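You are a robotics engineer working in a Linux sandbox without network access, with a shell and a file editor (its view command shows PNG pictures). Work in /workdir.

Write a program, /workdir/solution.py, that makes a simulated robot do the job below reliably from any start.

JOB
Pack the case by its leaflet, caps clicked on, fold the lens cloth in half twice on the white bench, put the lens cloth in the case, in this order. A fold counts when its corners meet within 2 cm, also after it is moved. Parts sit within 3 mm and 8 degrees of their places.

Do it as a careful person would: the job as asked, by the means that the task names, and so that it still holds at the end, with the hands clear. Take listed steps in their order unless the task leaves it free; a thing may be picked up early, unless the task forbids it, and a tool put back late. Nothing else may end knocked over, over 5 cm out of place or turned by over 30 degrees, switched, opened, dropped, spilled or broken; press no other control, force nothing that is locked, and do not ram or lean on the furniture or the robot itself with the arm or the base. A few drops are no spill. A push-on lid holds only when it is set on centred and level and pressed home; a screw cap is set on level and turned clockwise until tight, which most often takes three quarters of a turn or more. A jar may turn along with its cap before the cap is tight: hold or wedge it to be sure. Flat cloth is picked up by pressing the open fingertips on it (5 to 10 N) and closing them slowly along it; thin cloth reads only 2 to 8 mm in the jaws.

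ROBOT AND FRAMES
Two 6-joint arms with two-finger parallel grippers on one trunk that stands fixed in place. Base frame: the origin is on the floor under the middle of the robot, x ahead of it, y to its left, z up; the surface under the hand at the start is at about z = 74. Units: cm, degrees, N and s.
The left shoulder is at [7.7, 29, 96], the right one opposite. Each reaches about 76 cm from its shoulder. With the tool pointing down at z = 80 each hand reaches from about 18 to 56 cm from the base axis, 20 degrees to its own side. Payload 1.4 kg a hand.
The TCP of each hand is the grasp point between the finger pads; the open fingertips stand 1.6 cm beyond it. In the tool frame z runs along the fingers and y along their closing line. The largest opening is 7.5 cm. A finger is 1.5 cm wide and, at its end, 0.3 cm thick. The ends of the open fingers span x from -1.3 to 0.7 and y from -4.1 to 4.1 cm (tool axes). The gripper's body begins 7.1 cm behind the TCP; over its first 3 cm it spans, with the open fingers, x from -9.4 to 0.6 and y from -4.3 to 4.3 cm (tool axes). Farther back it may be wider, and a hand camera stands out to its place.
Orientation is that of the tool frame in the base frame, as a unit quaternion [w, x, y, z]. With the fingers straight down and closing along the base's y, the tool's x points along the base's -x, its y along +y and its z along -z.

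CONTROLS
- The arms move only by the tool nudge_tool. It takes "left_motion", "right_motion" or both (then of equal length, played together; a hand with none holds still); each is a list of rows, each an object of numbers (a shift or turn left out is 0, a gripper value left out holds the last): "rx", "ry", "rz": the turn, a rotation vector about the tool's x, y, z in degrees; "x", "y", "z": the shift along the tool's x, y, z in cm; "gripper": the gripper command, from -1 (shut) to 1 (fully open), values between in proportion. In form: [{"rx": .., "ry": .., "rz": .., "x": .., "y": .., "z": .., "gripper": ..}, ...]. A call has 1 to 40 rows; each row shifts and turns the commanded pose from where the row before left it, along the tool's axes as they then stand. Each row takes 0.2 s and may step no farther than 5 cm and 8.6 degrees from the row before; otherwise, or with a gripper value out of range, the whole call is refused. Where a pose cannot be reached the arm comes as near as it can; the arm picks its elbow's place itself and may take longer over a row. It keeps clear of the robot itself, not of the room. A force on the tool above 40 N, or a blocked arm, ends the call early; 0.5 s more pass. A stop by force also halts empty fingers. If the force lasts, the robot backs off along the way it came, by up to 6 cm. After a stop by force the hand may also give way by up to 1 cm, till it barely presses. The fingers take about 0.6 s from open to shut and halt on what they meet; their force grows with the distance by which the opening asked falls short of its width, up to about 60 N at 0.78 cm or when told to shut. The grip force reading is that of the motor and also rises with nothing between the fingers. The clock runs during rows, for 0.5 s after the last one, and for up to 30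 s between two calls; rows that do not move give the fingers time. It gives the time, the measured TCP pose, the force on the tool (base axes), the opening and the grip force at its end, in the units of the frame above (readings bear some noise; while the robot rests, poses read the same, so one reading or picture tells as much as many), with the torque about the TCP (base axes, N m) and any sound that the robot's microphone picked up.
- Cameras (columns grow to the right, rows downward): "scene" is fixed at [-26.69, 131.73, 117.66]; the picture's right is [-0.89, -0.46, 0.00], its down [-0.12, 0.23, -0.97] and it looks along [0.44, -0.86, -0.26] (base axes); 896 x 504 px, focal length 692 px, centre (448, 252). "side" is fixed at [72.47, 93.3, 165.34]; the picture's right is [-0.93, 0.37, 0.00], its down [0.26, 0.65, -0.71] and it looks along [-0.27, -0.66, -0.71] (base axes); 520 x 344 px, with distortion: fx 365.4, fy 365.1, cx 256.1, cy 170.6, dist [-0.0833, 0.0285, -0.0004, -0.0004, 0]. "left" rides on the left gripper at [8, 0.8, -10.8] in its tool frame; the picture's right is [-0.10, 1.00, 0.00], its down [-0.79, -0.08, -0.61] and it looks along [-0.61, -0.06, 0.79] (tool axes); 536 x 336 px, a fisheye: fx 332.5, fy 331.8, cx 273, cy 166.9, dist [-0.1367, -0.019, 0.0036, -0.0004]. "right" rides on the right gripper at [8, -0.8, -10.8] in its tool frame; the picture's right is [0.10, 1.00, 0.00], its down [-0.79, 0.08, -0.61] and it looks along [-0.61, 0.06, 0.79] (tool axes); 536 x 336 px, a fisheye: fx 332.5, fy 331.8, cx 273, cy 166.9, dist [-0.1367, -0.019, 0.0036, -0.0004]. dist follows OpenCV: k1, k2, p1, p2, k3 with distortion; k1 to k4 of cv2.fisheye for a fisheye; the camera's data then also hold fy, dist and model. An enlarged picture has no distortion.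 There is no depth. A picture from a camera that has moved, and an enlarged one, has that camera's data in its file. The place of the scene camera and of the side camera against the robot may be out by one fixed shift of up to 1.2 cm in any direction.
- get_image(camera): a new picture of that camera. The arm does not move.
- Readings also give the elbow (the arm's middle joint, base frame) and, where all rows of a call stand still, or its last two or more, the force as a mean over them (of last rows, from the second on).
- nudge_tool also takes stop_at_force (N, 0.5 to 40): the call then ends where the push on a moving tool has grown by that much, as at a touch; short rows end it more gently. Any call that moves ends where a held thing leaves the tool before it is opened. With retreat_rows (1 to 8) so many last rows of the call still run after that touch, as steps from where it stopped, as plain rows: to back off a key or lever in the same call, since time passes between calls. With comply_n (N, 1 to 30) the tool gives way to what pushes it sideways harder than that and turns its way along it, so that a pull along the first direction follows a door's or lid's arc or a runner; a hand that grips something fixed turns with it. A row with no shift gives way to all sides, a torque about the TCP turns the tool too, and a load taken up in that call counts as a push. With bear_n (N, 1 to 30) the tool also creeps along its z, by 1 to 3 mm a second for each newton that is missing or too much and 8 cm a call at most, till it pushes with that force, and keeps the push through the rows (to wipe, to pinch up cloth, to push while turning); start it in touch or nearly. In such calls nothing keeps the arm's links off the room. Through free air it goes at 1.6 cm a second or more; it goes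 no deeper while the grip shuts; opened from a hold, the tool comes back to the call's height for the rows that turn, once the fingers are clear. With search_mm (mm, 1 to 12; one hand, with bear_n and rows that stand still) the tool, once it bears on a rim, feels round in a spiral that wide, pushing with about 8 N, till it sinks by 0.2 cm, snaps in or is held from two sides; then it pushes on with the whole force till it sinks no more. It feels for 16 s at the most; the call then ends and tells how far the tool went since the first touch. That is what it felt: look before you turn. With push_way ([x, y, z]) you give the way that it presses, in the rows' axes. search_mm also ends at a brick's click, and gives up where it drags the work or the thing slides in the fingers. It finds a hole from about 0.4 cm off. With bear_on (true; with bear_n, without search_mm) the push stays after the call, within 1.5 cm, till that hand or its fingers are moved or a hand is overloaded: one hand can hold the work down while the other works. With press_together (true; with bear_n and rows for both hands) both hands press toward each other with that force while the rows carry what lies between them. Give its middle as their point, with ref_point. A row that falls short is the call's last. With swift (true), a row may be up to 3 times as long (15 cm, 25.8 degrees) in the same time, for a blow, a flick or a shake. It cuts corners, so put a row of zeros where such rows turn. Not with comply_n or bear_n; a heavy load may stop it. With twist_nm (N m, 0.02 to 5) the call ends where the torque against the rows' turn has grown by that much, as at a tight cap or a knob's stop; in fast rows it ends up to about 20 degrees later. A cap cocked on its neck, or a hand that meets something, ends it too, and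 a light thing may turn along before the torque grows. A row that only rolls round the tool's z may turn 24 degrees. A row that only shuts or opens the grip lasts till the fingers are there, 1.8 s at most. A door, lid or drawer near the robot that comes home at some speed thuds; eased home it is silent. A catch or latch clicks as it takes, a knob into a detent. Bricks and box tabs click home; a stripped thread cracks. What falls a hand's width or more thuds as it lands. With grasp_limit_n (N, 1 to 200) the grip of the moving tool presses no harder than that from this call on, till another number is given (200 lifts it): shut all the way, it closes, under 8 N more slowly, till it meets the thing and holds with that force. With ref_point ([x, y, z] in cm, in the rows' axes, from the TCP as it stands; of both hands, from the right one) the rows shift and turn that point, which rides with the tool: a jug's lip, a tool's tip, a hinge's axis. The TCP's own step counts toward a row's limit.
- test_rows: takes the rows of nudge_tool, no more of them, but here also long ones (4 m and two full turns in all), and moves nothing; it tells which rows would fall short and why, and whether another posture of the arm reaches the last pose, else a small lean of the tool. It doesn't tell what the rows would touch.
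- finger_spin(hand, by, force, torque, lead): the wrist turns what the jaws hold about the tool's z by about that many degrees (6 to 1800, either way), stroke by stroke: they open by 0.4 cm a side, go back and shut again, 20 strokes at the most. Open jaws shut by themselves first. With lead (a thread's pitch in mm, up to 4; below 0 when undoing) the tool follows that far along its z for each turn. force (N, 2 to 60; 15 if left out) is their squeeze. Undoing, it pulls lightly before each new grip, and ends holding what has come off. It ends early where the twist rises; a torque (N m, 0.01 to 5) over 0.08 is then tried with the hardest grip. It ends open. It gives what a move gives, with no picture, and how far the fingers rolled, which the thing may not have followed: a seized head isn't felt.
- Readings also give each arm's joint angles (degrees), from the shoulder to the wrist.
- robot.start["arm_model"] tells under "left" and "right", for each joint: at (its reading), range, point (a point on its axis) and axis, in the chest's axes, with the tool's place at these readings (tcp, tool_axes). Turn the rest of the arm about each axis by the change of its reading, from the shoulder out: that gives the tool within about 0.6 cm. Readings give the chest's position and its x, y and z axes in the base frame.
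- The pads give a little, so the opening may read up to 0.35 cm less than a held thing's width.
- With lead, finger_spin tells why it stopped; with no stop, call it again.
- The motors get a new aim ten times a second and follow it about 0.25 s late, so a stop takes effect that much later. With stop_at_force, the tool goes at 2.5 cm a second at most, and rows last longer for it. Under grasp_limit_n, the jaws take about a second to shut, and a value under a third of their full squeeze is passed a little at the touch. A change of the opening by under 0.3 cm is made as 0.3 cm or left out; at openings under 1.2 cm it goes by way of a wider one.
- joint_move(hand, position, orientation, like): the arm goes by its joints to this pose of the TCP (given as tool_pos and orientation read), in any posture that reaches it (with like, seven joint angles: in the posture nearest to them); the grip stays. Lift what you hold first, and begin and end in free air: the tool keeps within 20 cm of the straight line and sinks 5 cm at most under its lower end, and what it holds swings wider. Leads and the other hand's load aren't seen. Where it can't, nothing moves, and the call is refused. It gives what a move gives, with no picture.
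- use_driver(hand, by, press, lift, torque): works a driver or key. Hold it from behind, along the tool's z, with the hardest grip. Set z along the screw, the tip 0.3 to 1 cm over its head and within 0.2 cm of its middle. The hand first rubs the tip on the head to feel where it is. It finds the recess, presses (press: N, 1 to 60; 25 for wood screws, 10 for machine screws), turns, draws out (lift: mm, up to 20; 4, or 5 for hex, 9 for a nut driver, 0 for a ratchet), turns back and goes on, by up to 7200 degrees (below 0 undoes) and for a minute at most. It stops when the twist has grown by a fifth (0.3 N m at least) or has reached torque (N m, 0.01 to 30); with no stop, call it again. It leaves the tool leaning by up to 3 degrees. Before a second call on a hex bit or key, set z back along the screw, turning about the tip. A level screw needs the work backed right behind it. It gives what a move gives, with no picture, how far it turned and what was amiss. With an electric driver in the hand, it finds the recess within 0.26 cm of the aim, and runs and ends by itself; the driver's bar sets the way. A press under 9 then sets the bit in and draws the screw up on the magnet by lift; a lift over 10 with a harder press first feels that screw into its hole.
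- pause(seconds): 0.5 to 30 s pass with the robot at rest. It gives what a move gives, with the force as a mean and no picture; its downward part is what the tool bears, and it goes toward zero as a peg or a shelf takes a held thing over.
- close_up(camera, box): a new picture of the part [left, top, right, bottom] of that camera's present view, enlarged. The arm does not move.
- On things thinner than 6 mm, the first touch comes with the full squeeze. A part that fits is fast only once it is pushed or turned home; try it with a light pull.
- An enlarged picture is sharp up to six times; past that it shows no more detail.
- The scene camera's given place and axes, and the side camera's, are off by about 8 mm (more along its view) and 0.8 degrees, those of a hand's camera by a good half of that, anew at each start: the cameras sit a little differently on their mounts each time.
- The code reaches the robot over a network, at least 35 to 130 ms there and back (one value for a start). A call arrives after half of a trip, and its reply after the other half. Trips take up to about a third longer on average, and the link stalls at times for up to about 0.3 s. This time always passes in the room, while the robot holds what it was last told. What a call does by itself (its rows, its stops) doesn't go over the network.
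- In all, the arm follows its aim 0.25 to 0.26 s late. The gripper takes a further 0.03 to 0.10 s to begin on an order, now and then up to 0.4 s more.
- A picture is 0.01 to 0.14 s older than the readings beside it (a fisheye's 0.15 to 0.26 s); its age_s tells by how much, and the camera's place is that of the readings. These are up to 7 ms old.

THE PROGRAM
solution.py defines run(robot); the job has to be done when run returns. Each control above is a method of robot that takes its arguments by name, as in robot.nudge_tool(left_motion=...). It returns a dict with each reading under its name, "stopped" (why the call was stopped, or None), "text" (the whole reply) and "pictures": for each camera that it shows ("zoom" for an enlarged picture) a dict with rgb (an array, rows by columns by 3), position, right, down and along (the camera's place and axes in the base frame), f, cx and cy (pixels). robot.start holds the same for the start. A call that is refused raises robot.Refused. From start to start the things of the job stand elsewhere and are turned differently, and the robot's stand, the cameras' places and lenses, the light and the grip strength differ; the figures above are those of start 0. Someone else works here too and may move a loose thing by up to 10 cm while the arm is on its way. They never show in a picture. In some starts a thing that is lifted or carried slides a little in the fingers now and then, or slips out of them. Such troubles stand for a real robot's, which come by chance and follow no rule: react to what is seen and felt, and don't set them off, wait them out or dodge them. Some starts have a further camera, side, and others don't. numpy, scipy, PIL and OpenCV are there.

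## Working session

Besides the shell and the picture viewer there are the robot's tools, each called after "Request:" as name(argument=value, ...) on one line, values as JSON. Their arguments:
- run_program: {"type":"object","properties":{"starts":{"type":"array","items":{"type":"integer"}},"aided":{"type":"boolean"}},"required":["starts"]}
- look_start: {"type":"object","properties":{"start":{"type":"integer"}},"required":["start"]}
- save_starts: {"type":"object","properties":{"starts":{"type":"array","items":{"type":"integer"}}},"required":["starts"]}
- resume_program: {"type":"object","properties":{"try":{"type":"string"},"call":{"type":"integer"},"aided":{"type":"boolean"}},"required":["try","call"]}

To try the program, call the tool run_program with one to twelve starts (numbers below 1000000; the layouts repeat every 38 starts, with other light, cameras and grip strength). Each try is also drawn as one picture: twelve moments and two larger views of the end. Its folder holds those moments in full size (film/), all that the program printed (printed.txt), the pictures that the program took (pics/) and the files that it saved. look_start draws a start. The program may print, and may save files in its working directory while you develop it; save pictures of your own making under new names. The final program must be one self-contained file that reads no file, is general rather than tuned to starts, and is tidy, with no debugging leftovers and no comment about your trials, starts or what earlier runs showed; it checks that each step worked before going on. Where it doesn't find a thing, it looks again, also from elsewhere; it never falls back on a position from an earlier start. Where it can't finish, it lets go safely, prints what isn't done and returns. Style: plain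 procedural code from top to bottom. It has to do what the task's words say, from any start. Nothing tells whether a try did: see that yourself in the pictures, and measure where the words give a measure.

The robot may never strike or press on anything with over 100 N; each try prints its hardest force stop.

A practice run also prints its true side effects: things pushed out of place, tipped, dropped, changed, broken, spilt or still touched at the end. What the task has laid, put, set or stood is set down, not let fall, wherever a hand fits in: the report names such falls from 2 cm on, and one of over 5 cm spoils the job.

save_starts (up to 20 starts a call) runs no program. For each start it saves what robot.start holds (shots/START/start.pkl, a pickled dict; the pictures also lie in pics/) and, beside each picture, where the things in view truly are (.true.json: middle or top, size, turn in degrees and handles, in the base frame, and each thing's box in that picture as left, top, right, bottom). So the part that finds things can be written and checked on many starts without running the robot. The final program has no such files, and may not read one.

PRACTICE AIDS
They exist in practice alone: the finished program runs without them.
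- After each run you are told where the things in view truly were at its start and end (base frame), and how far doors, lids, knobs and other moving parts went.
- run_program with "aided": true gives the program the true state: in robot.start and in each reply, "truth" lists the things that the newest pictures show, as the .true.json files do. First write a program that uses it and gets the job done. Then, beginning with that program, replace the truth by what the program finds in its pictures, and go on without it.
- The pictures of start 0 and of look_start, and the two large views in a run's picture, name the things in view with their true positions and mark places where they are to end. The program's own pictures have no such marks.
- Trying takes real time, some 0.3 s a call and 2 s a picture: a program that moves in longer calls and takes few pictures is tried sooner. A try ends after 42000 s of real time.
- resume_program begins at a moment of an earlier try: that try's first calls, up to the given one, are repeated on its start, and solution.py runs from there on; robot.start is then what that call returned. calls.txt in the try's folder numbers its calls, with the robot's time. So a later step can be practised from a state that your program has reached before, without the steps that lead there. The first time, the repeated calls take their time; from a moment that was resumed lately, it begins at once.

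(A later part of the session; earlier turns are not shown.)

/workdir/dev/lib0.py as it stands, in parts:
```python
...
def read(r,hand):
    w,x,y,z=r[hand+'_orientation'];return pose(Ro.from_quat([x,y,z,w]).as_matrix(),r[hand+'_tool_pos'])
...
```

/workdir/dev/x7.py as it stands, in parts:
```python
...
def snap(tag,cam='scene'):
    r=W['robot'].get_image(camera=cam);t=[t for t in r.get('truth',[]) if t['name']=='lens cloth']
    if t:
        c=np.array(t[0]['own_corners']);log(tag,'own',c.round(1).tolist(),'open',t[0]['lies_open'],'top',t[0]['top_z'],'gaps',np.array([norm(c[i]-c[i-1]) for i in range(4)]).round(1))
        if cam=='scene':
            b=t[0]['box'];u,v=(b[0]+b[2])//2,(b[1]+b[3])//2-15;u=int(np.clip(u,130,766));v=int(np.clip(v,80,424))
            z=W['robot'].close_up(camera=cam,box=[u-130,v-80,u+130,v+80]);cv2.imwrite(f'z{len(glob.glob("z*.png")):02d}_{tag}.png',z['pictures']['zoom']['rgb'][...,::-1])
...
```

```bash
cd /workdir; cat dev/p4.py dev/p6.py
```

```text
# ---------------------------------------------------------------- finding things

FINGERTIPS = np.array([[.6, 3.98, 1.5], [.6, -3.98, 1.5]])
ON_BENCH = np.array([1.5, 1.5, .001, .001, .001, .001])     # how far the six coordinates of a standing part may be off
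ANY_CASE = np.array([5, 5, 2, 5, 5, 8])
SAME_CASE = np.array([.2, .2, .15, .35, .35, .35])


def look(hand):
    view = make_view(hand, W['robot'].get_image(camera=hand)['pictures'][hand])
    W['last view'][hand] = view
    return view


def close_look(view, middle, radius):
    """An enlarged picture of a ball around the middle, taken from where the view was taken."""
    h, w = view['image'].shape[:2]
    half = min(view['f'][0] * radius / norm(middle - view['camera'][:3, 3]), h / 2 - 1)
    u, v = np.clip(project(view, middle), half, [w - half, h - half])
    box = [int(u - half), int(v - half), int(u + half), int(v + half)]
    return make_view(view['hand'], W['robot'].close_up(camera=view['hand'], box=box)['pictures']['zoom'], view['white'])


def usable(view, pixels):
    """Which pixels show the room rather than the hand."""
    if 'free' not in view:
        h, w = view['image'].shape[:2]
        grid = np.mgrid[1:h + 2:3, 1:w + 2:3][::-1].transpose(1, 2, 0).astype(float)
        view['free'] = ~hidden_by_hand(view, rays(view, grid))
    cell = np.clip(pixels // 3, 0, np.array(view['free'].shape[::-1]) - 1).astype(int)
    return in_picture(view, pixels) & view['free'][cell[..., 1], cell[..., 0]]


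def grid_points(xs, ys, z=BENCH):
    x, y = np.meshgrid(xs, ys, indexing='ij')
    return np.stack([x.ravel(), y.ravel(), np.full(x.size, z)], 1)


def search_case(view):
    """The place and turn at which the bay, the foam and the bench around them match best."""
    bay = grid_points(np.linspace(-8, 8, 4), np.linspace(-14, 1, 4), CASE_FLOOR)
    foam = grid_points([-8.7, -3.1, 3.1, 8.5], [4.3, 9.6, 15], FOAM_TOP)
    around = np.array([[x, y, 0] for x in (-12, 0, 12) for y in (-19, -7, 7, 19) if x or abs(y) > 9])
    colours = np.array([COLOUR['blue']] * len(bay) + [COLOUR['foam']] * len(foam) + [(1, 1, 1)] * len(around))
    places, best = grid_points(np.arange(32, 82, 1.2), np.arange(-55, 35, 1.2)), []
    for yaw in range(-30, 31, 10):
        pixels = project(view, places[:, None] + np.vstack([bay, foam, around]) @ rot([0, 0, yaw]).T)
        score = ((likeness(sample(view['image'], pixels), colours) - .4) * usable(view, pixels)).sum(1)
        best.append((score.max() - abs(yaw) / 20, pose(rot([0, 0, yaw]), places[score.argmax()])))
    return max(best, key=lambda entry: entry[0])[1]


def see_case(view):
    """The case as this view shows it, with the weight matrix of that pose; None if it is not seen well."""
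    for attempt in range(2):
        if attempt or 'case' in W['scene']:
            guess = search_case(view) if attempt else W['scene']['case']
            T, share, count, information = fit([view], 'case', guess, ANY_CASE, (3, 3, 2, 1, .5, .3, .15, .15))
            if share > .55 and count > 90:
                return T, information
    return None


def align(view):
    """Takes out what is left of the arm's error in this view, by the case's edges."""
    T, share, count, _ = fit([view], 'case', W['scene']['case'], SAME_CASE, (.8, .4, .2, .15))
    if share > .5 and count > 40:
        correction = W['scene']['case'] @ inv(T)
        view['tool'], view['camera'] = correction @ view['tool'], correction @ view['camera']


def see_fingertips(views):
    """Pixels of the two open fingertips: the ends of what stays dark in all of a hand's views."""
    bright = cv2.GaussianBlur(np.max([np.minimum(v['image'].max(2), .8) for v in views], 0), (0, 0), .6)
    dark = cv2.resize(bright, None, fx=4, fy=4, interpolation=cv2.INTER_CUBIC) < .55
    labels = cv2.connectedComponents(dark.astype(np.uint8))[1]
    tips = []
    for tip in FINGERTIPS:
        u, v = (4 * project(views[0], apply(views[0]['tool'], tip + [0, tip[1] / 5, -3.5]))).astype(int)
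        left = max(u - 200, 0)
        near = labels[v - 40:v + 40, left:u + 200]
        rows, columns = np.nonzero(labels[:, left:u + 200] == np.bincount(near[near > 0], minlength=1).argmax())
        tips.append([(left + columns[rows < rows.min() + 6].mean() + .5) / 4 - .5, rows.min() / 4 - .5])
    return np.array(tips)


def calibrate(sightings, tips):
    """Finds the joints' errors, the cameras' mounts and the case's place that best explain the sightings."""
    prior = np.r_[np.tile([.5, .8, 1, 4, 2.5, 2.5, 2, 1.2, .8, .6, .4, .6, .4, .4, .4], 2), 50, 50, 30]
    roots = [np.linalg.cholesky(np.linalg.inv(np.linalg.inv(information + 1e-6 * np.eye(6))
                                              + np.diag([.08] * 3 + [.2] * 3) ** 2)).T for _, _, information in sightings]
    first, home = W['scene']['case'], joints_for('left', tool([32, 13, 96]))

    def misfits(x):
        groups = []
        for hand, part in zip(SIDE, x[:30].reshape(2, 15)):
            W['offset'][hand], W['drift'][hand], W['mount'][hand] = part[:6], part[6:9], twist(part[9:])
            near_home = forward(hand, home + part[:6])[:3, 3] + part[6:9] - forward(hand, home)[:3, 3]
            groups.append(np.r_[near_home / .6, 0, 0, 0])
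        W['scene']['case'] = first @ twist(np.r_[x[30:32], 0, 0, 0, x[32]])
        for (view, seen, _), root in zip(sightings, roots):
            place_view(view)
            groups.append(root @ between(seen, inv(view['camera']) @ W['scene']['case']))
        for view, pixels in tips:
            place_view(view)
            groups.append(np.r_[(project(view, apply(view['tool'], FINGERTIPS)) - pixels).ravel() / 1.5, 0, 0])
        return np.array(groups)

    x = np.zeros(33)
    for turn in range(7 if tips else 3):
        r = misfits(x)
        J = np.stack([(misfits(x + d) - r) / .01 for d in .01 * np.eye(33)], -1).reshape(-1, 33)
        weight = np.repeat(1 / (1 + (turn > 1) * (r * r).sum(1) / 25), 6)
        x = x - np.linalg.solve(J.T @ (J * weight[:, None]) + np.diag(prior ** -2), J.T @ (weight * r.ravel()) + x / prior ** 2)
    return norm(misfits(x))


def part_score(view, name, places):
    """How much the view looks like the part standing at each place, and how much of it is in sight there."""
    shape, (a, b, _), colours = SHAPE[name], bands(name), band_colours(name)
    eye = view['camera'][:3, 3] - places - [0, 0, shape[:, 0].max() / 2]
    toward, (up, out) = unit(eye * [1, 1, 0]), (unit(eye)[:, 2:], norm(unit(eye)[:, :2])[:, None])
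    aside = toward[:, [1, 0, 2]] * [-1, 1, 1]

    def spots(z, r, angle):
        return (places[:, None] + (r * np.cos(angle))[..., None] * toward[:, None]
                + (r * np.sin(angle))[..., None] * aside[:, None] + z[..., None] * [0, 0, 1])

    z, r = (shape[1:] + shape[:-1]).T / 2
    area = norm(np.diff(shape, axis=0)) * r
    band = np.repeat(np.flatnonzero((area > .06 * area.sum()) & (a > -.5)), 3)
    angle = np.resize([-1, 0, 1], len(band)) * np.where(a[band] > .5, .8, 2.1)
    pixels = project(view, spots(z[band], r[band], angle))
    weight = area[band] * np.maximum(a[band] * np.cos(angle) * out + b[band] * up, 0) * np.where(a[band] > .5, 1, 1.8)
    free = weight * usable(view, pixels)
    inside = (likeness(sample(view['image'], pixels), colours[band]) * free).sum(1) / (free.sum(1) + 1e-6)

    angle = np.arange(12) * np.pi / 6 + np.pi / 12
    rise, wide = -np.cos(angle) * out, np.hypot(np.cos(angle) * up, np.sin(angle))
    outer = (rise[..., None] * shape[:, 0] + wide[..., None] * shape[:, 1]).argmax(-1)
    rim = spots(shape[outer, 0], shape[outer, 1], np.arctan2(np.sin(angle), np.cos(angle) * up))
    normal = spots(rise, wide, np.arctan2(np.sin(angle), np.cos(angle) * up)) - places[:, None]
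    pixels = project(view, rim + np.array([-.3, .3])[:, None, None, None] * normal)
    step = np.minimum(norm(np.diff(sample(view['image'], pixels), axis=0)[0]) / .25, 1)
    seen = usable(view, pixels).all(0)
    outline = (step * seen).sum(1) / (seen.sum(1) + 1e-6)
    return inside * outline, free.sum(1) / weight.sum(1) * seen.mean(1) * np.minimum(1, 35 / norm(eye)) ** 2


def combined_score(views, name, places):
    total, sight = np.zeros(len(places)), np.zeros(len(places))
    for view in views:
        near = usable(view, project(view, places + [0, 0, 1.5])) & (norm(places - view['camera'][:3, 3]) < 55)
        if near.any():
            score, share = part_score(view, name, places[near])
            total[near] += score * share
            sight[near] += share
    return total / (sight + .1)


def bench_places(middle=None, radius=None):
    """Places where a loose part could stand: around the case, or within a radius of a point."""
    case = W['scene']['case']
    places = apply(case, grid_points(np.arange(-32, 13, .4), np.arange(-40, 45, .4), 0))
    free = (abs(apply(inv(case), places)[:, :2]) > CASE_HALF + 1).any(1) & (places[:, 0] > 14)
    return places[free if middle is None else free & (norm(places[:, :2] - middle[:2]) < radius)]


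def find_parts(views, names, places):
    """Puts those of the parts into the scene that the views show standing at one of the places."""
    for name in names:
        W['scene'].pop(name, None)
    scores = {name: combined_score(views, name, places) for name in names}
    while scores and len(places):
        for other, T in W['scene'].items():
            for name in scores if other in SHAPE else ():
                scores[name][norm(places[:, :2] - T[:2, 3]) < SHAPE[other][0, 1] + SHAPE[name][0, 1] - .3] = 0
        name = max(scores, key=lambda n: scores[n].max())
        score = scores.pop(name)
        if score.max() > .3:
            W['scene'][name] = fit(views, name, shift(*places[score.argmax()]), ON_BENCH, (.5, .3, .15))[0]


def best_view(hands, targets, need):
    """The hand and pose that show most of what is still needed at the target points, and what they show of each."""
    best, middle = (0, None, None, None), np.average(targets, axis=0, weights=need + 1e-6)
    spots = [np.r_[middle[:2] + (x, y), z] for x in (-20, -10, 0, 10) for y in range(-30, 31, 10) for z in (92, 100)]
    poses = np.array([tool(p, yaw, pitch) for p in spots for yaw in range(-90, 91, 30) for pitch in (-35, -20, -5, 10)])
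    for hand in hands:
        view = W['open view'][hand]
        fine = poses[(joint_room(hand, poses) > 4) & (poses[:, 1, 3] * SIDE[hand] > -22)]
        cloud = placed_points(fine, hand_points(FULL_OPEN)[::3])
        fine = fine[(cloud[..., 2] > floor_under(cloud, 3) + 3).all(1)]
        if len(fine):
            local = np.einsum('nji,nkj->nki', fine[:, :3, :3], targets - fine[:, None, :3, 3])
            sight = (fine @ inv(view['tool']) @ view['camera'])[:, None, :3, 3] - targets
            worth = (usable(view, project(view, apply(view['tool'], local))) * np.minimum(1, 33 / norm(sight)) ** 2
                     * np.minimum(1, unit(sight)[..., 2] / .75) ** 2)
            i = (worth @ need).argmax()
            best = max(best, (worth[i] @ need, hand, fine[i], worth[i]), key=lambda entry: entry[0])
    if best[1] is None:
        raise Trouble('no hand can look at the place')
    return best[1:]


def use(hand):
    """Gets the other hand out of the way."""
    if W['active'] not in (None, hand):
        park(W['active'])
    W['active'] = hand


def survey():
    """Looks over the bench, calibrates both arms on the case and finds the parts."""
    sightings, views = [], []

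    def sight(hand, T):
        travel(hand, T, FULL_OPEN)
        view = W['open view'][hand] = look(hand)
        views.append(view)
        seen = see_case(view)
        if seen:
            W['scene'].setdefault('case', pose(rot([0, 0, np.degrees(seen[0][1, 0])]), [*seen[0][:2, 3], BENCH]))
            sightings.append((view, inv(view['camera']) @ seen[0], seen[1]))
            calibrate(sightings, [])
        return seen

    for hand in SIDE:
        anchor(hand, tool([28, 20 * SIDE[hand], 101]))
    park('left')
    for hand in ('right', 'left'):
        use(hand)
        s = SIDE[hand]
        for y, yaw in ((-22, 0), (-5, 30), (-38, -10)):
            if 'case' not in W['scene']:
                sight(hand, tool([31, y, 97], yaw, 3))
        if 'case' not in W['scene']:
            raise Trouble('the case is not in sight')
        case = W['scene']['case']
        for x, y, yaw, pitch in (((-18, -8, 15, 12), (-11, 9, 45, 20), (-10, 9, -20, 20), (-15, 6, 20, 33)) if s < 0 else
                                 ((-20, 22, -30, 12), (-12, 15, -70, 20), (-12, 15, -5, 20), (-15, 15, -30, 33))):
            for T in (case @ tool([x - back, y, 14.5], yaw, pitch) for back in (0, 4, 8)):
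                if joint_room(hand, T) > 3 and route(hand, tool_now(hand), T, FULL_OPEN):
                    sight(hand, T)
                    break
        targets = apply(case, grid_points(np.arange(-31, 9, 3), np.arange(-40, 41, 4), 2))
        targets = targets[(abs(apply(inv(case), targets)[:, :2]) > CASE_HALF).any(1)]
        need = np.where(s * (targets[:, 1] - case[1, 3]) > -10, 1.0, .2)
        for _ in range(3):
            _, T, worth = best_view([hand], targets, need)
            sight(hand, T)
            need = need * (1 - .8 * worth)
    calibrate(sightings, [(W['open view'][h], see_fingertips([v for v in views if v['hand'] == h])) for h in SIDE])
    for view in views:
        place_view(view)
        align(view)
    find_parts(views, list(SHAPE), bench_places())
    return views




IN_FINGERS = np.array([.3, .2, .3, 1.5, 5, .001])


def upright(T, yaw):
    return pose(rot([0, 0, yaw]), T[:3, 3])


def see_part(views, name, guess, spread, reaches=(.8, .5, .3, .15, .1)):
    """The part's pose in the views, or None if they do not show it near the guess."""
    T, share, count, _ = fit(views, name, guess, spread, reaches)
    return T if share > .45 and count > 15 else None


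def look_at(hand, name):
    """A picture and a close look at a part."""
    view = look(hand)
    return [view, close_look(view, apply(W['scene'][name], [0, 0, height_of(name) / 2 - .5]), height_of(name) / 2 + 3)]


def find_again(names):
    """Seeks parts that are not where they were: first near there, then all over the bench."""
    middle = W['scene'][names[0]][:3, 3] if names[0] in W['scene'] else None
    views = []
    for places in ([bench_places(middle, 13)] if middle is not None else []) + [bench_places()]:
        targets = places[::37] + [0, 0, 2]
        need = np.ones(len(targets))
        for _ in range(3 if len(places) < 5000 else 6):
            hand, T, worth = best_view(SIDE, targets, need)
            use(hand)
            travel(hand, T, FULL_OPEN)
            views.append(look(hand))
            align(views[-1])
            need = need * (1 - .8 * worth)
            find_parts(views, names, places)
            if all(name in W['scene'] for name in names):
                return
    raise Trouble('the %s is not to be found' % ' and the '.join(n for n in names if n not in W['scene']))


def holds(hand, name):
    return -.9 < opening(hand) - 2 * HOLD[name][0] < .7


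def pick(hand, name, hold, yaw):
    """Takes a standing part. Gives its pose in the tool frame, or None if it was not where it had been."""
    width, planned = 2 * HOLD[name][0] + 2, W['scene'][name]
    back = np.clip((height_of(name) + 2.8 - hold[2, 3]) / -hold[2, 2], 4, 9)
    above = upright(planned, yaw) @ hold @ shift(z=-back)
    cloud = apply(above, hand_points(width))
    travel(hand, shift(z=max(0, (floor_under(cloud, 1.2) + 1.2 - cloud[:, 2]).max())) @ above, width)
    for rise, spread in ((1.0, .8), (0, .3)):
        seen = see_part(look_at(hand, name), name, W['scene'][name], [spread, spread, .15, .001, .001, .001])
        if seen is None or norm(seen[:3, 3] - planned[:3, 3]) > 1.5:
            return None
        W['scene'][name] = seen
        T = shift(z=rise) @ upright(seen, yaw) @ hold
        if rise:
            travel(hand, T)
        else:
            glide(hand, T, .5)
        settle(hand, T, within=(.3, .3, .3, 3, 3, 5) if rise else (.12, .12, .12, 1.2, 1.2, 5))
    grip = inv(tool_now(hand)) @ upright(seen, yaw)
    grip[1, 3] = 0
    W['squeeze'][hand] = HOLD[name][2]
    set_fingers(hand, [0, 0])
    if holds(hand, name):
        glide(hand, shift(z=1.2) @ tool_now(hand), .4)
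    if holds(hand, name):
        W['scene'][name] = tool_now(hand) @ grip
        views = look_at(hand, name)
        seen = see_part(views, name, W['scene'][name], IN_FINGERS, (.5, .3, .15, .1))
        return grip if seen is None else inv(views[0]['tool']) @ seen
    return None


def see_held(hand, name, grip, goal_from):
    """The held part's pose in the tool frame and its goal, both as the hand's camera sees them now."""
    W['scene'][name] = tool_now(hand) @ grip
    views, scene = look_at(hand, name), dict(W['scene'])
    held, share, _, _ = fit(views, name, scene[name], IN_FINGERS / 8, (.15, .1))
    if share < .75:
        slid, better, _, _ = fit(views, name, scene[name], IN_FINGERS * [1, .3, 2, .3, 1, 1], (1, .6, .3, .15, .1))
        if better > share + .1:
            held, share = slid, better
    if share < .4:
        raise Trouble('the %s is not seen in the fingers' % name)
    W['scene'][name] = scene[name] = held
    case, share, _, _ = fit(views, 'case', scene['case'], SAME_CASE, (.8, .4, .2, .15))
    if share > .4:
        W['scene'] = {n: T if n == name else case @ inv(scene['case']) @ T for n, T in scene.items()}
    if name in CAP:
        base = CAP[name][0]
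        seen = see_part(views, base, W['scene'][base], [.08, .08, .05, 1.5, 1.5, .001], (.4, .2, .15))
        W['scene'][base] = W['scene'][base] if seen is None else seen
    goal, W['scene'] = goal_from(name), scene
    return inv(views[0]['tool']) @ held, goal


def rise_over(hand, grip, goal):
    return (tool_now(hand) @ grip)[2, 3] - goal[2, 3]


def press(hand, grip, force):
    """Pushes the frame grip straight down with the force: each joint leads by its share of the load."""
    now = tool_now(hand)
    lever = np.degrees(jacobian(hand, joints_for(hand, now), shift(*(now @ grip)[:3, 3]))[2]) / 100
    lead = -force * lever / STIFFNESS
    start, end = joints_for(hand, W['command'][hand]), read_joints(hand) + W['sag'][hand] + lead + SLACK * np.tanh(lead)
    return send(hand, [start + (end - start) * k for k in (.34, .67, 1, 1)])


def insert(hand, name, grip, yaw):
    """Sets the held part into its pocket or onto its neck. Gives the grip and the goal as last seen."""
    entry = CAP[name][2] - CAP[name][1] if name in CAP else FOAM_TOP - CASE_FLOOR
    over = height_of(CAP[name][0]) - CAP[name][1] if name in CAP else entry
    travel(hand, shift(z=over + 1.2) @ upright(goal_of(name), yaw) @ inv(grip), load=(name, grip))
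    for aside in ((0, 0), (0, 0), (.25, 0), (-.25, 0), (0, .25), (0, -.25), (.45, 0), (-.45, 0)):
        for rise in (entry + .45, entry + .3):
            grip, goal = see_held(hand, name, grip, goal_of)
            goal = upright(goal, yaw) @ shift(*aside)
            if rise_over(hand, grip, goal) > rise + .5:
                settle(hand, shift(z=over + .7) @ goal, grip, (.2, .2, .5, 2, 2, 6), 3)
                glide(hand, shift(z=rise) @ goal @ inv(grip), .5)
            settle(hand, shift(z=rise) @ goal, grip, (.07, .07, .2, 1.5, 1.5, 6))
        glide(hand, shift(z=-.3) @ goal @ inv(grip), .3)
        if name in CAP or rise_over(hand, grip, goal) < entry - .6:
            return grip, goal
        glide(hand, shift(z=entry + .6) @ goal @ inv(grip), .5)
    raise Trouble('the %s does not go in' % name)


def click_on(hand, name, grip, goal):
    """Presses a held cap harder and harder till it snaps on."""
    W['squeeze'][hand] = 35
    set_fingers(hand, [0])
    see_held(hand, name, grip, goal_of)
    for force in range(4, 33, 4):
        if 'snap' in W['heard'] or not press(hand, grip, force):
            break
    press(hand, grip, 0)
    see_held(hand, name, grip, goal_of)
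    return 'snap' in W['heard']


def let_go(hand, name):
    """Opens the fingers a little and lifts them off the part."""
    set_fingers(hand, [2 * HOLD[name][0] + .9] * 2)
    W['squeeze'][hand] = 200
    T = tool_now(hand)
    glide(hand, T @ shift(z=-np.clip((W['scene'][name][2, 3] + height_of(name) + 2.5 - T[2, 3]) / -T[2, 2], 4, 8)), 1)


def set_down(hand, name, grip, place):
    """Stands the held part on the bench."""
    travel(hand, shift(z=1.2) @ place @ inv(grip), load=(name, grip))
    grip, _ = see_held(hand, name, grip, lambda _: place)
    settle(hand, shift(z=.6) @ place, grip, (.5, .5, .3, 1.2, 1.2, 8))
    glide(hand, shift(z=-.3) @ place @ inv(grip), .3)
    W['scene'][name] = shift(*(tool_now(hand) @ grip)[:2, 3], BENCH)
    let_go(hand, name)


def pack(name):
    for attempt in range(6):
        goal = goal_of(name)
        hand, hold, yaw, end_yaw, end = plan_move(name, goal)
        use(hand)
        grip = pick(hand, name, hold, yaw)
        if grip is None:
            let_go(hand, name)
            find_again([name])
            continue
        if end is not goal:
            set_down(hand, name, grip, upright(end, end_yaw))
            continue
        W['heard'] = ''
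        grip, goal = insert(hand, name, grip, end_yaw)
        if name in CAP:
            click_on(hand, name, grip, goal)
        W['scene'][name] = goal_of(name)
        let_go(hand, name)
        look_at(hand, name)
        return
```

```bash
cd /workdir/dev; python3 - <<'E'
s=open('x7.py').read()
s=s.replace("b=t[0]['box'];u,v=(b[0]+b[2])//2,(b[1]+b[3])//2-15;","p=r['pictures'][cam];e=np.r_[c.mean(0)[:2],77]-p['position'];u=p['cx']+p['f']*(e@p['right'])/(e@p['along']);v=p['cy']+p['f']*(e@p['down'])/(e@p['along']);")
open('x7.py','w').write(s)
E
./mk.sh p1.py p2.py p3.py p4.py p5.py p6.py p7.py dbg.py x7.py; cat ../runs/022_start4/log.txt; cat zv.py
```

```text
survey outline 0.7976744186046512
flat rect [[31.1, 11.7], [60.6, 10.5], [61.8, 39.2], [32.3, 40.3]] 29.5 28.7 2
flat own [[33.2, 40.5, 74.1], [32.8, 12.4, 74.1], [61.1, 11.4, 74.1], [61.6, 39.5, 74.1]] open 1.0 top 74.2 gaps [28.4 28.1 28.3 28.1]
Traceback (most recent call last):
  File "solution.py", line 1317, in run
    o,views=see_cloth(hand,rectangle(o));R=rectangle(o);topdump('flat',views,o);snap('flat')
                                                                                ~~~~^^^^^^^^
  File "solution.py", line 1306, in snap
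    b=t[0]['box'];u,v=(b[0]+b[2])//2,(b[1]+b[3])//2-15;u=int(np.clip(u,130,766));v=int(np.clip(v,80,424))
      ~~~~^^^^^^^
KeyError: 'box'

"""python3 dev/zv.py H pattern... : rows of z*.png, one or more per run"""
import sys,glob,cv2,numpy as np
H=int(sys.argv[1]);rows=[]
for pat in sys.argv[2:]:
    run,_,sel=pat.partition(':');fs=sorted(glob.glob(f'/workdir/runs/{run}/z*.png'));fs=[fs[int(i)] for i in sel.split(',')] if sel else fs
    rows.append([])
    for f in fs:
        im=cv2.imread(f);im=cv2.resize(im,None,fx=H/im.shape[0],fy=H/im.shape[0],interpolation=cv2.INTER_AREA)
        cv2.putText(im,f.split('/')[-1][:-4],(3,12),0,.45,(0,0,255),1)
        if sum(i.shape[1] for i in rows[-1])+im.shape[1]>1900: rows.append([])
        rows[-1].append(im)
w=max(sum(i.shape[1] for i in r) for r in rows if r)
cv2.imwrite('/workdir/v/a.png',np.vstack([np.pad(np.hstack(r),((0,0),(0,w-sum(i.shape[1] for i in r)),(0,0))) for r in rows if r]))
```

Request:
run_program(starts=[4,42,80,118], aided=true)

```text
start 4: the program ran to its end; ended at 114 s after 68 calls; force stops 0; side effects: none; picture: runs/023_start4/film.png
truly, at the start (base frame, cm): polish tin middle [31.2, -34.3, 75.6], turned -82.0 degrees; eye loupe middle [37.9, -22.4, 75.8], turned -93.0 degrees; lens brush middle [37.7, -28.2, 77.8], turned 51.0 degrees; dust blower middle [34.0, -43.2, 78.6], turned 106.0 degrees; swab tube middle [38.0, -8.8, 77.5], turned -84.0 degrees; lens cleaner middle [29.7, -26.4, 78.1], turned -116.0 degrees; cleaner cap middle [36.3, -3.0, 75.3], turned 171.0 degrees; swab cap middle [28.4, -4.0, 74.7], turned -64.0 degrees; polish cap middle [29.4, -19.3, 74.6], turned -78.0 degrees; lens cloth middle [47.6, 25.7, 74.0], its own corners [[33.2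, 40.5, 74.1], [32.8, 12.4, 74.1], [61.1, 11.4, 74.1], [61.6, 39.5, 74.1]], 100% lying open; white bench top [59.0, -1.5, 74.0], turned -90.0 degrees; case top [53.0, -25.9, 74.5], turned -90.0 degrees; blue case middle [53.0, -19.5, 75.2], turned -90.0 degrees
truly, at the end (base frame, cm): polish tin middle [31.2, -34.3, 75.6], turned -82.0 degrees; eye loupe middle [37.9, -22.4, 75.8], turned -93.0 degrees; lens brush middle [37.7, -28.2, 77.8], turned 51.0 degrees; dust blower middle [34.0, -43.2, 78.6], turned 106.0 degrees; swab tube middle [38.0, -8.8, 77.5], turned -84.0 degrees; lens cleaner middle [29.7, -26.4, 78.1], turned -116.0 degrees; cleaner cap middle [36.3, -3.0, 75.3], turned 171.0 degrees; swab cap middle [28.4, -4.0, 74.7], turned -64.0 degrees; polish cap middle [29.4, -19.3, 74.6], turned -78.0 degrees; lens cloth middle [47.8, 27.1, 74.1], its own corners [[35.8, 42.4, 74.1], [32.7, 14.5, 74.1], [61.0, 12.9, 74.1], [60.7, 41.0, 74.1]], 98% lying open; white bench top [59.0, -1.5, 74.0], turned -90.0 degrees; case top [53.0, -25.9, 74.5], turned -90.0 degrees

start 42: the program ran to its end; ended at 142 s after 76 calls; force stops 0; side effects: none; picture: runs/023_start42/film.png
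truly, at the start (base frame, cm): polish tin middle [31.2, -34.3, 75.6], turned -82.0 degrees; eye loupe middle [37.9, -22.4, 75.8], turned -93.0 degrees; lens brush middle [37.7, -28.2, 77.8], turned 51.0 degrees; dust blower middle [34.0, -43.2, 78.6], turned 106.0 degrees; swab tube middle [38.0, -8.8, 77.5], turned -84.0 degrees; lens cleaner middle [29.7, -26.4, 78.1], turned -116.0 degrees; cleaner cap middle [36.3, -3.0, 75.3], turned 171.0 degrees; swab cap middle [28.4, -4.0, 74.7], turned -64.0 degrees; polish cap middle [29.4, -19.3, 74.6], turned -78.0 degrees; lens cloth middle [47.6, 25.7, 74.0], its own corners [[33.2, 40.5, 74.1], [32.8, 12.4, 74.1], [61.1, 11.4, 74.1], [61.6, 39.5, 74.1]], 100% lying open; white bench top [59.0, -1.5, 74.0], turned -90.0 degrees; case top [53.0, -25.9, 74.5], turned -90.0 degrees; blue case middle [53.0, -19.5, 75.2], turned -90.0 degrees
truly, at the end (base frame, cm): polish tin middle [31.2, -34.3, 75.6], turned -82.0 degrees; eye loupe middle [37.9, -22.4, 75.8], turned -93.0 degrees; lens brush middle [37.7, -28.2, 77.8], turned 51.0 degrees; dust blower middle [34.0, -43.2, 78.6], turned 106.0 degrees; swab tube middle [38.0, -8.8, 77.5], turned -84.0 degrees; lens cleaner middle [29.7, -26.4, 78.1], turned -116.0 degrees; cleaner cap middle [36.3, -3.0, 75.3], turned 171.0 degrees; swab cap middle [28.4, -4.0, 74.7], turned -64.0 degrees; polish cap middle [29.4, -19.3, 74.6], turned -78.0 degrees; lens cloth middle [47.6, 25.8, 74.0], its own corners [[33.6, 40.7, 74.1], [32.8, 12.6, 74.1], [61.1, 11.6, 74.1], [61.2, 39.7, 74.1]], 100% lying open; white bench top [59.0, -1.5, 74.0], turned -90.0 degrees; case top [53.0, -25.9, 74.5], turned -90.0 degrees; blue case middle [53.0, -19.5, 75.2], turned -90.0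 degrees

start 80: the program ran to its end; ended at 115 s after 68 calls; force stops 0; side effects: none; picture: runs/023_start80/film.png
truly, at the start (base frame, cm): polish tin middle [31.2, -34.3, 75.6], turned -82.0 degrees; eye loupe middle [37.9, -22.4, 75.8], turned -93.0 degrees; lens brush middle [37.7, -28.2, 77.8], turned 51.0 degrees; dust blower middle [34.0, -43.2, 78.6], turned 106.0 degrees; swab tube middle [38.0, -8.8, 77.5], turned -84.0 degrees; lens cleaner middle [29.7, -26.4, 78.1], turned -116.0 degrees; cleaner cap middle [36.3, -3.0, 75.3], turned 171.0 degrees; swab cap middle [28.4, -4.0, 74.7], turned -64.0 degrees; polish cap middle [29.4, -19.3, 74.6], turned -78.0 degrees; lens cloth middle [47.6, 25.7, 74.0], its own corners [[33.2, 40.5, 74.1], [32.8, 12.4, 74.1], [61.1, 11.4, 74.1], [61.6, 39.5, 74.1]], 100% lying open; white bench top [59.0, -1.5, 74.0], turned -90.0 degrees; case top [53.0, -25.9, 74.5], turned -90.0 degrees; blue case middle [53.0, -19.5, 75.2], turned -90.0 degrees; leaflet middle [78.7, -11.6, 87.3], turned -82.0 degrees
truly, at the end (base frame, cm): polish tin middle [31.2, -34.3, 75.6], turned -82.0 degrees; eye loupe middle [37.9, -22.4, 75.8], turned -93.0 degrees; lens brush middle [37.7, -28.2, 77.8], turned 51.0 degrees; dust blower middle [34.0, -43.2, 78.6], turned 106.0 degrees; swab tube middle [38.0, -8.8, 77.5], turned -84.0 degrees; lens cleaner middle [29.7, -26.4, 78.1], turned -116.0 degrees; cleaner cap middle [36.3, -3.0, 75.3], turned 171.0 degrees; swab cap middle [28.4, -4.0, 74.7], turned -64.0 degrees; polish cap middle [29.4, -19.3, 74.6], turned -78.0 degrees; lens cloth middle [47.6, 26.1, 74.0], its own corners [[33.4, 41.0, 74.1], [32.9, 12.8, 74.1], [61.0, 11.8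, 74.1], [61.5, 40.0, 74.1]], 100% lying open; white bench top [59.0, -1.5, 74.0], turned -90.0 degrees; case top [53.0, -25.9, 74.5], turned -90.0 degrees; leaflet middle [78.7, -11.6, 87.3], turned -82.0 degrees; blue case middle [53.0, -19.5, 75.2], turned -90.0 degrees

start 118: the program ran to its end; ended at 124 s after 69 calls; force stops 0; side effects: none; picture: runs/023_start118/film.png
truly, at the start (base frame, cm): polish tin middle [31.2, -34.3, 75.6], turned -82.0 degrees; eye loupe middle [37.9, -22.4, 75.8], turned -93.0 degrees; lens brush middle [37.7, -28.2, 77.8], turned 51.0 degrees; dust blower middle [34.0, -43.2, 78.6], turned 106.0 degrees; swab tube middle [38.0, -8.8, 77.5], turned -84.0 degrees; lens cleaner middle [29.7, -26.4, 78.1], turned -116.0 degrees; cleaner cap middle [36.3, -3.0, 75.3], turned 171.0 degrees; swab cap middle [28.4, -4.0, 74.7], turned -64.0 degrees; polish cap middle [29.4, -19.3, 74.6], turned -78.0 degrees; lens cloth middle [47.6, 25.7, 74.0], its own corners [[33.2, 40.5, 74.1], [32.8, 12.4, 74.1], [61.1, 11.4, 74.1], [61.6, 39.5, 74.1]], 100% lying open; white bench top [59.0, -1.5, 74.0], turned -90.0 degrees; case top [53.0, -25.9, 74.5], turned -90.0 degrees; blue case middle [53.0, -19.5, 75.2], turned -90.0 degrees
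truly, at the end (base frame, cm): polish tin middle [31.2, -34.3, 75.6], turned -82.0 degrees; eye loupe middle [37.9, -22.4, 75.8], turned -93.0 degrees; lens brush middle [37.7, -28.2, 77.8], turned 51.0 degrees; dust blower middle [34.0, -43.2, 78.6], turned 106.0 degrees; swab tube middle [38.0, -8.8, 77.5], turned -84.0 degrees; lens cleaner middle [29.7, -26.4, 78.1], turned -116.0 degrees; cleaner cap middle [36.3, -3.0, 75.3], turned 171.0 degrees; swab cap middle [28.4, -4.0, 74.7], turned -64.0 degrees; polish cap middle [29.4, -19.3, 74.6], turned -78.0 degrees; lens cloth middle [47.3, 18.2, 74.5], its own corners [[41.9, 21.4, 74.3], [32.9, 14.2, 74.1], [61.1, 12.9, 74.1], [46.6, 21.2, 76.0]], 42% lying open; white bench top [59.0, -1.5, 74.0], turned -90.0 degrees; case top [53.0, -25.9, 74.5], turned -90.0 degrees
```

```bash
cd /workdir; for s in 4 42 80 118; do echo == $s; grep -v '^   fit' runs/023_start$s/log.txt | cut -c1-170 | grep -v '^flat own' | sed -e 's/own \[\[.*\]\] open/open/'; done; python3 dev/zv.py 190 023_start4 023_start42 023_start80 023_start118
```

```text
== 4
survey outline 0.7962962962962963
flat rect [[32.0, 11.1], [60.9, 10.9], [61.2, 40.0], [32.3, 40.3]] 28.9 29.1 2
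   settle True 1 [ 0.05  0.03  0.01  0.36 -0.13  0.35]
   ! 43 stopped in row 8 (left hand): the held thing left the tool; the commanded pose is now the measured one stopped in row 8 (left hand): the held thing left the tool;
pinch True 0.56
pinched open 0.97 top 75.7 gaps [24.5 28.2 28.3 28.1]
w 0.56
arc0 open 0.98 top 75.6 gaps [24.9 28.1 28.3 28.1]
w 0.56
arc1 open 0.98 top 75.6 gaps [24.9 28.1 28.3 28.1]
w 0.56
arc2 open 0.98 top 75.6 gaps [24.9 28.1 28.3 28.1]
open open 0.98 top 75.6 gaps [24.9 28.1 28.3 28.1]
fold rect [[31.4, 14.4], [58.8, 11.0], [62.5, 40.1], [35.1, 43.6]] 27.6 29.4 2
end open 0.98 top 75.6 gaps [24.9 28.1 28.3 28.1]
== 42
survey outline 0.6311239193083573
flat rect [[32.1, 12.6], [60.3, 10.7], [62.1, 39.4], [33.9, 41.2]] 28.3 28.7 4
   settle True 1 [ 0.09  0.06  0.16 -0.06 -0.42  0.02]
   ! 47 stopped in row 8 (left hand): the held thing left the tool; the commanded pose is now the measured one stopped in row 8 (left hand): the held thing left the tool;
pinch True 0.61
pinched open 1.0 top 74.2 gaps [27.6 28.1 28.3 28.1]
w 0.61
arc0 open 1.0 top 74.2 gaps [27.6 28.1 28.3 28.1]
w 0.61
arc1 open 1.0 top 74.2 gaps [27.6 28.1 28.3 28.1]
w 0.61
arc2 open 1.0 top 74.2 gaps [27.6 28.1 28.3 28.1]
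open open 1.0 top 74.2 gaps [27.6 28.1 28.3 28.1]
fold rect [[32.4, 11.7], [60.5, 11.2], [61.1, 40.5], [33.0, 41.0]] 28.1 29.3 4
end open 1.0 top 74.2 gaps [27.6 28.1 28.3 28.1]
== 80
survey outline 0.7977011494252874
flat rect [[32.0, 11.6], [61.0, 11.0], [61.6, 40.0], [32.5, 40.5]] 29.1 29.0 2
   settle True 2 [-0.02 -0.   -0.02  0.1  -0.5   0.63]
pinch True 0.19
pinched open 1.0 top 74.2 gaps [28.  28.2 28.1 28.2]
w 0.0
arc0 open 1.0 top 74.2 gaps [28.1 28.2 28.1 28.2]
w 0.0
arc1 open 1.0 top 74.2 gaps [28.1 28.2 28.1 28.2]
w 0.0
arc2 open 1.0 top 74.2 gaps [28.1 28.2 28.1 28.2]
open open 1.0 top 74.2 gaps [28.1 28.2 28.1 28.2]
fold rect [[32.2, 11.9], [61.4, 11.6], [61.6, 40.7], [32.5, 41.0]] 29.2 29.1 2
end open 1.0 top 74.2 gaps [28.1 28.2 28.1 28.2]
== 118
survey outline 0.8055555555555556
flat rect [[31.7, 11.3], [60.5, 10.7], [61.0, 39.7], [32.3, 40.3]] 28.8 29.0 2
   settle True 1 [-0.   -0.02 -0.1   0.19 -0.1   0.05]
pinch True 0.2
pinched open 0.98 top 75.4 gaps [26.5 28.2 28.2 28.1]
w 0.2
arc0 open 0.69 top 87.0 gaps [ 3.7 25.1 28.3 24.1]
w 0.2
arc1 open 0.44 top 87.5 gaps [ 2.  15.8 28.2 18.9]
w 0.2
arc2 open 0.42 top 77.0 gaps [ 4.8 11.7 28.3 16.8]
open open 0.42 top 76.9 gaps [ 4.8 11.6 28.2 16.8]
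fold rect [[32.0, 12.0], [60.8, 12.0], [60.8, 24.0], [32.0, 24.0]] 28.8 12.0 3
end open 0.42 top 77.3 gaps [ 5.  11.5 28.2 16.8]
```

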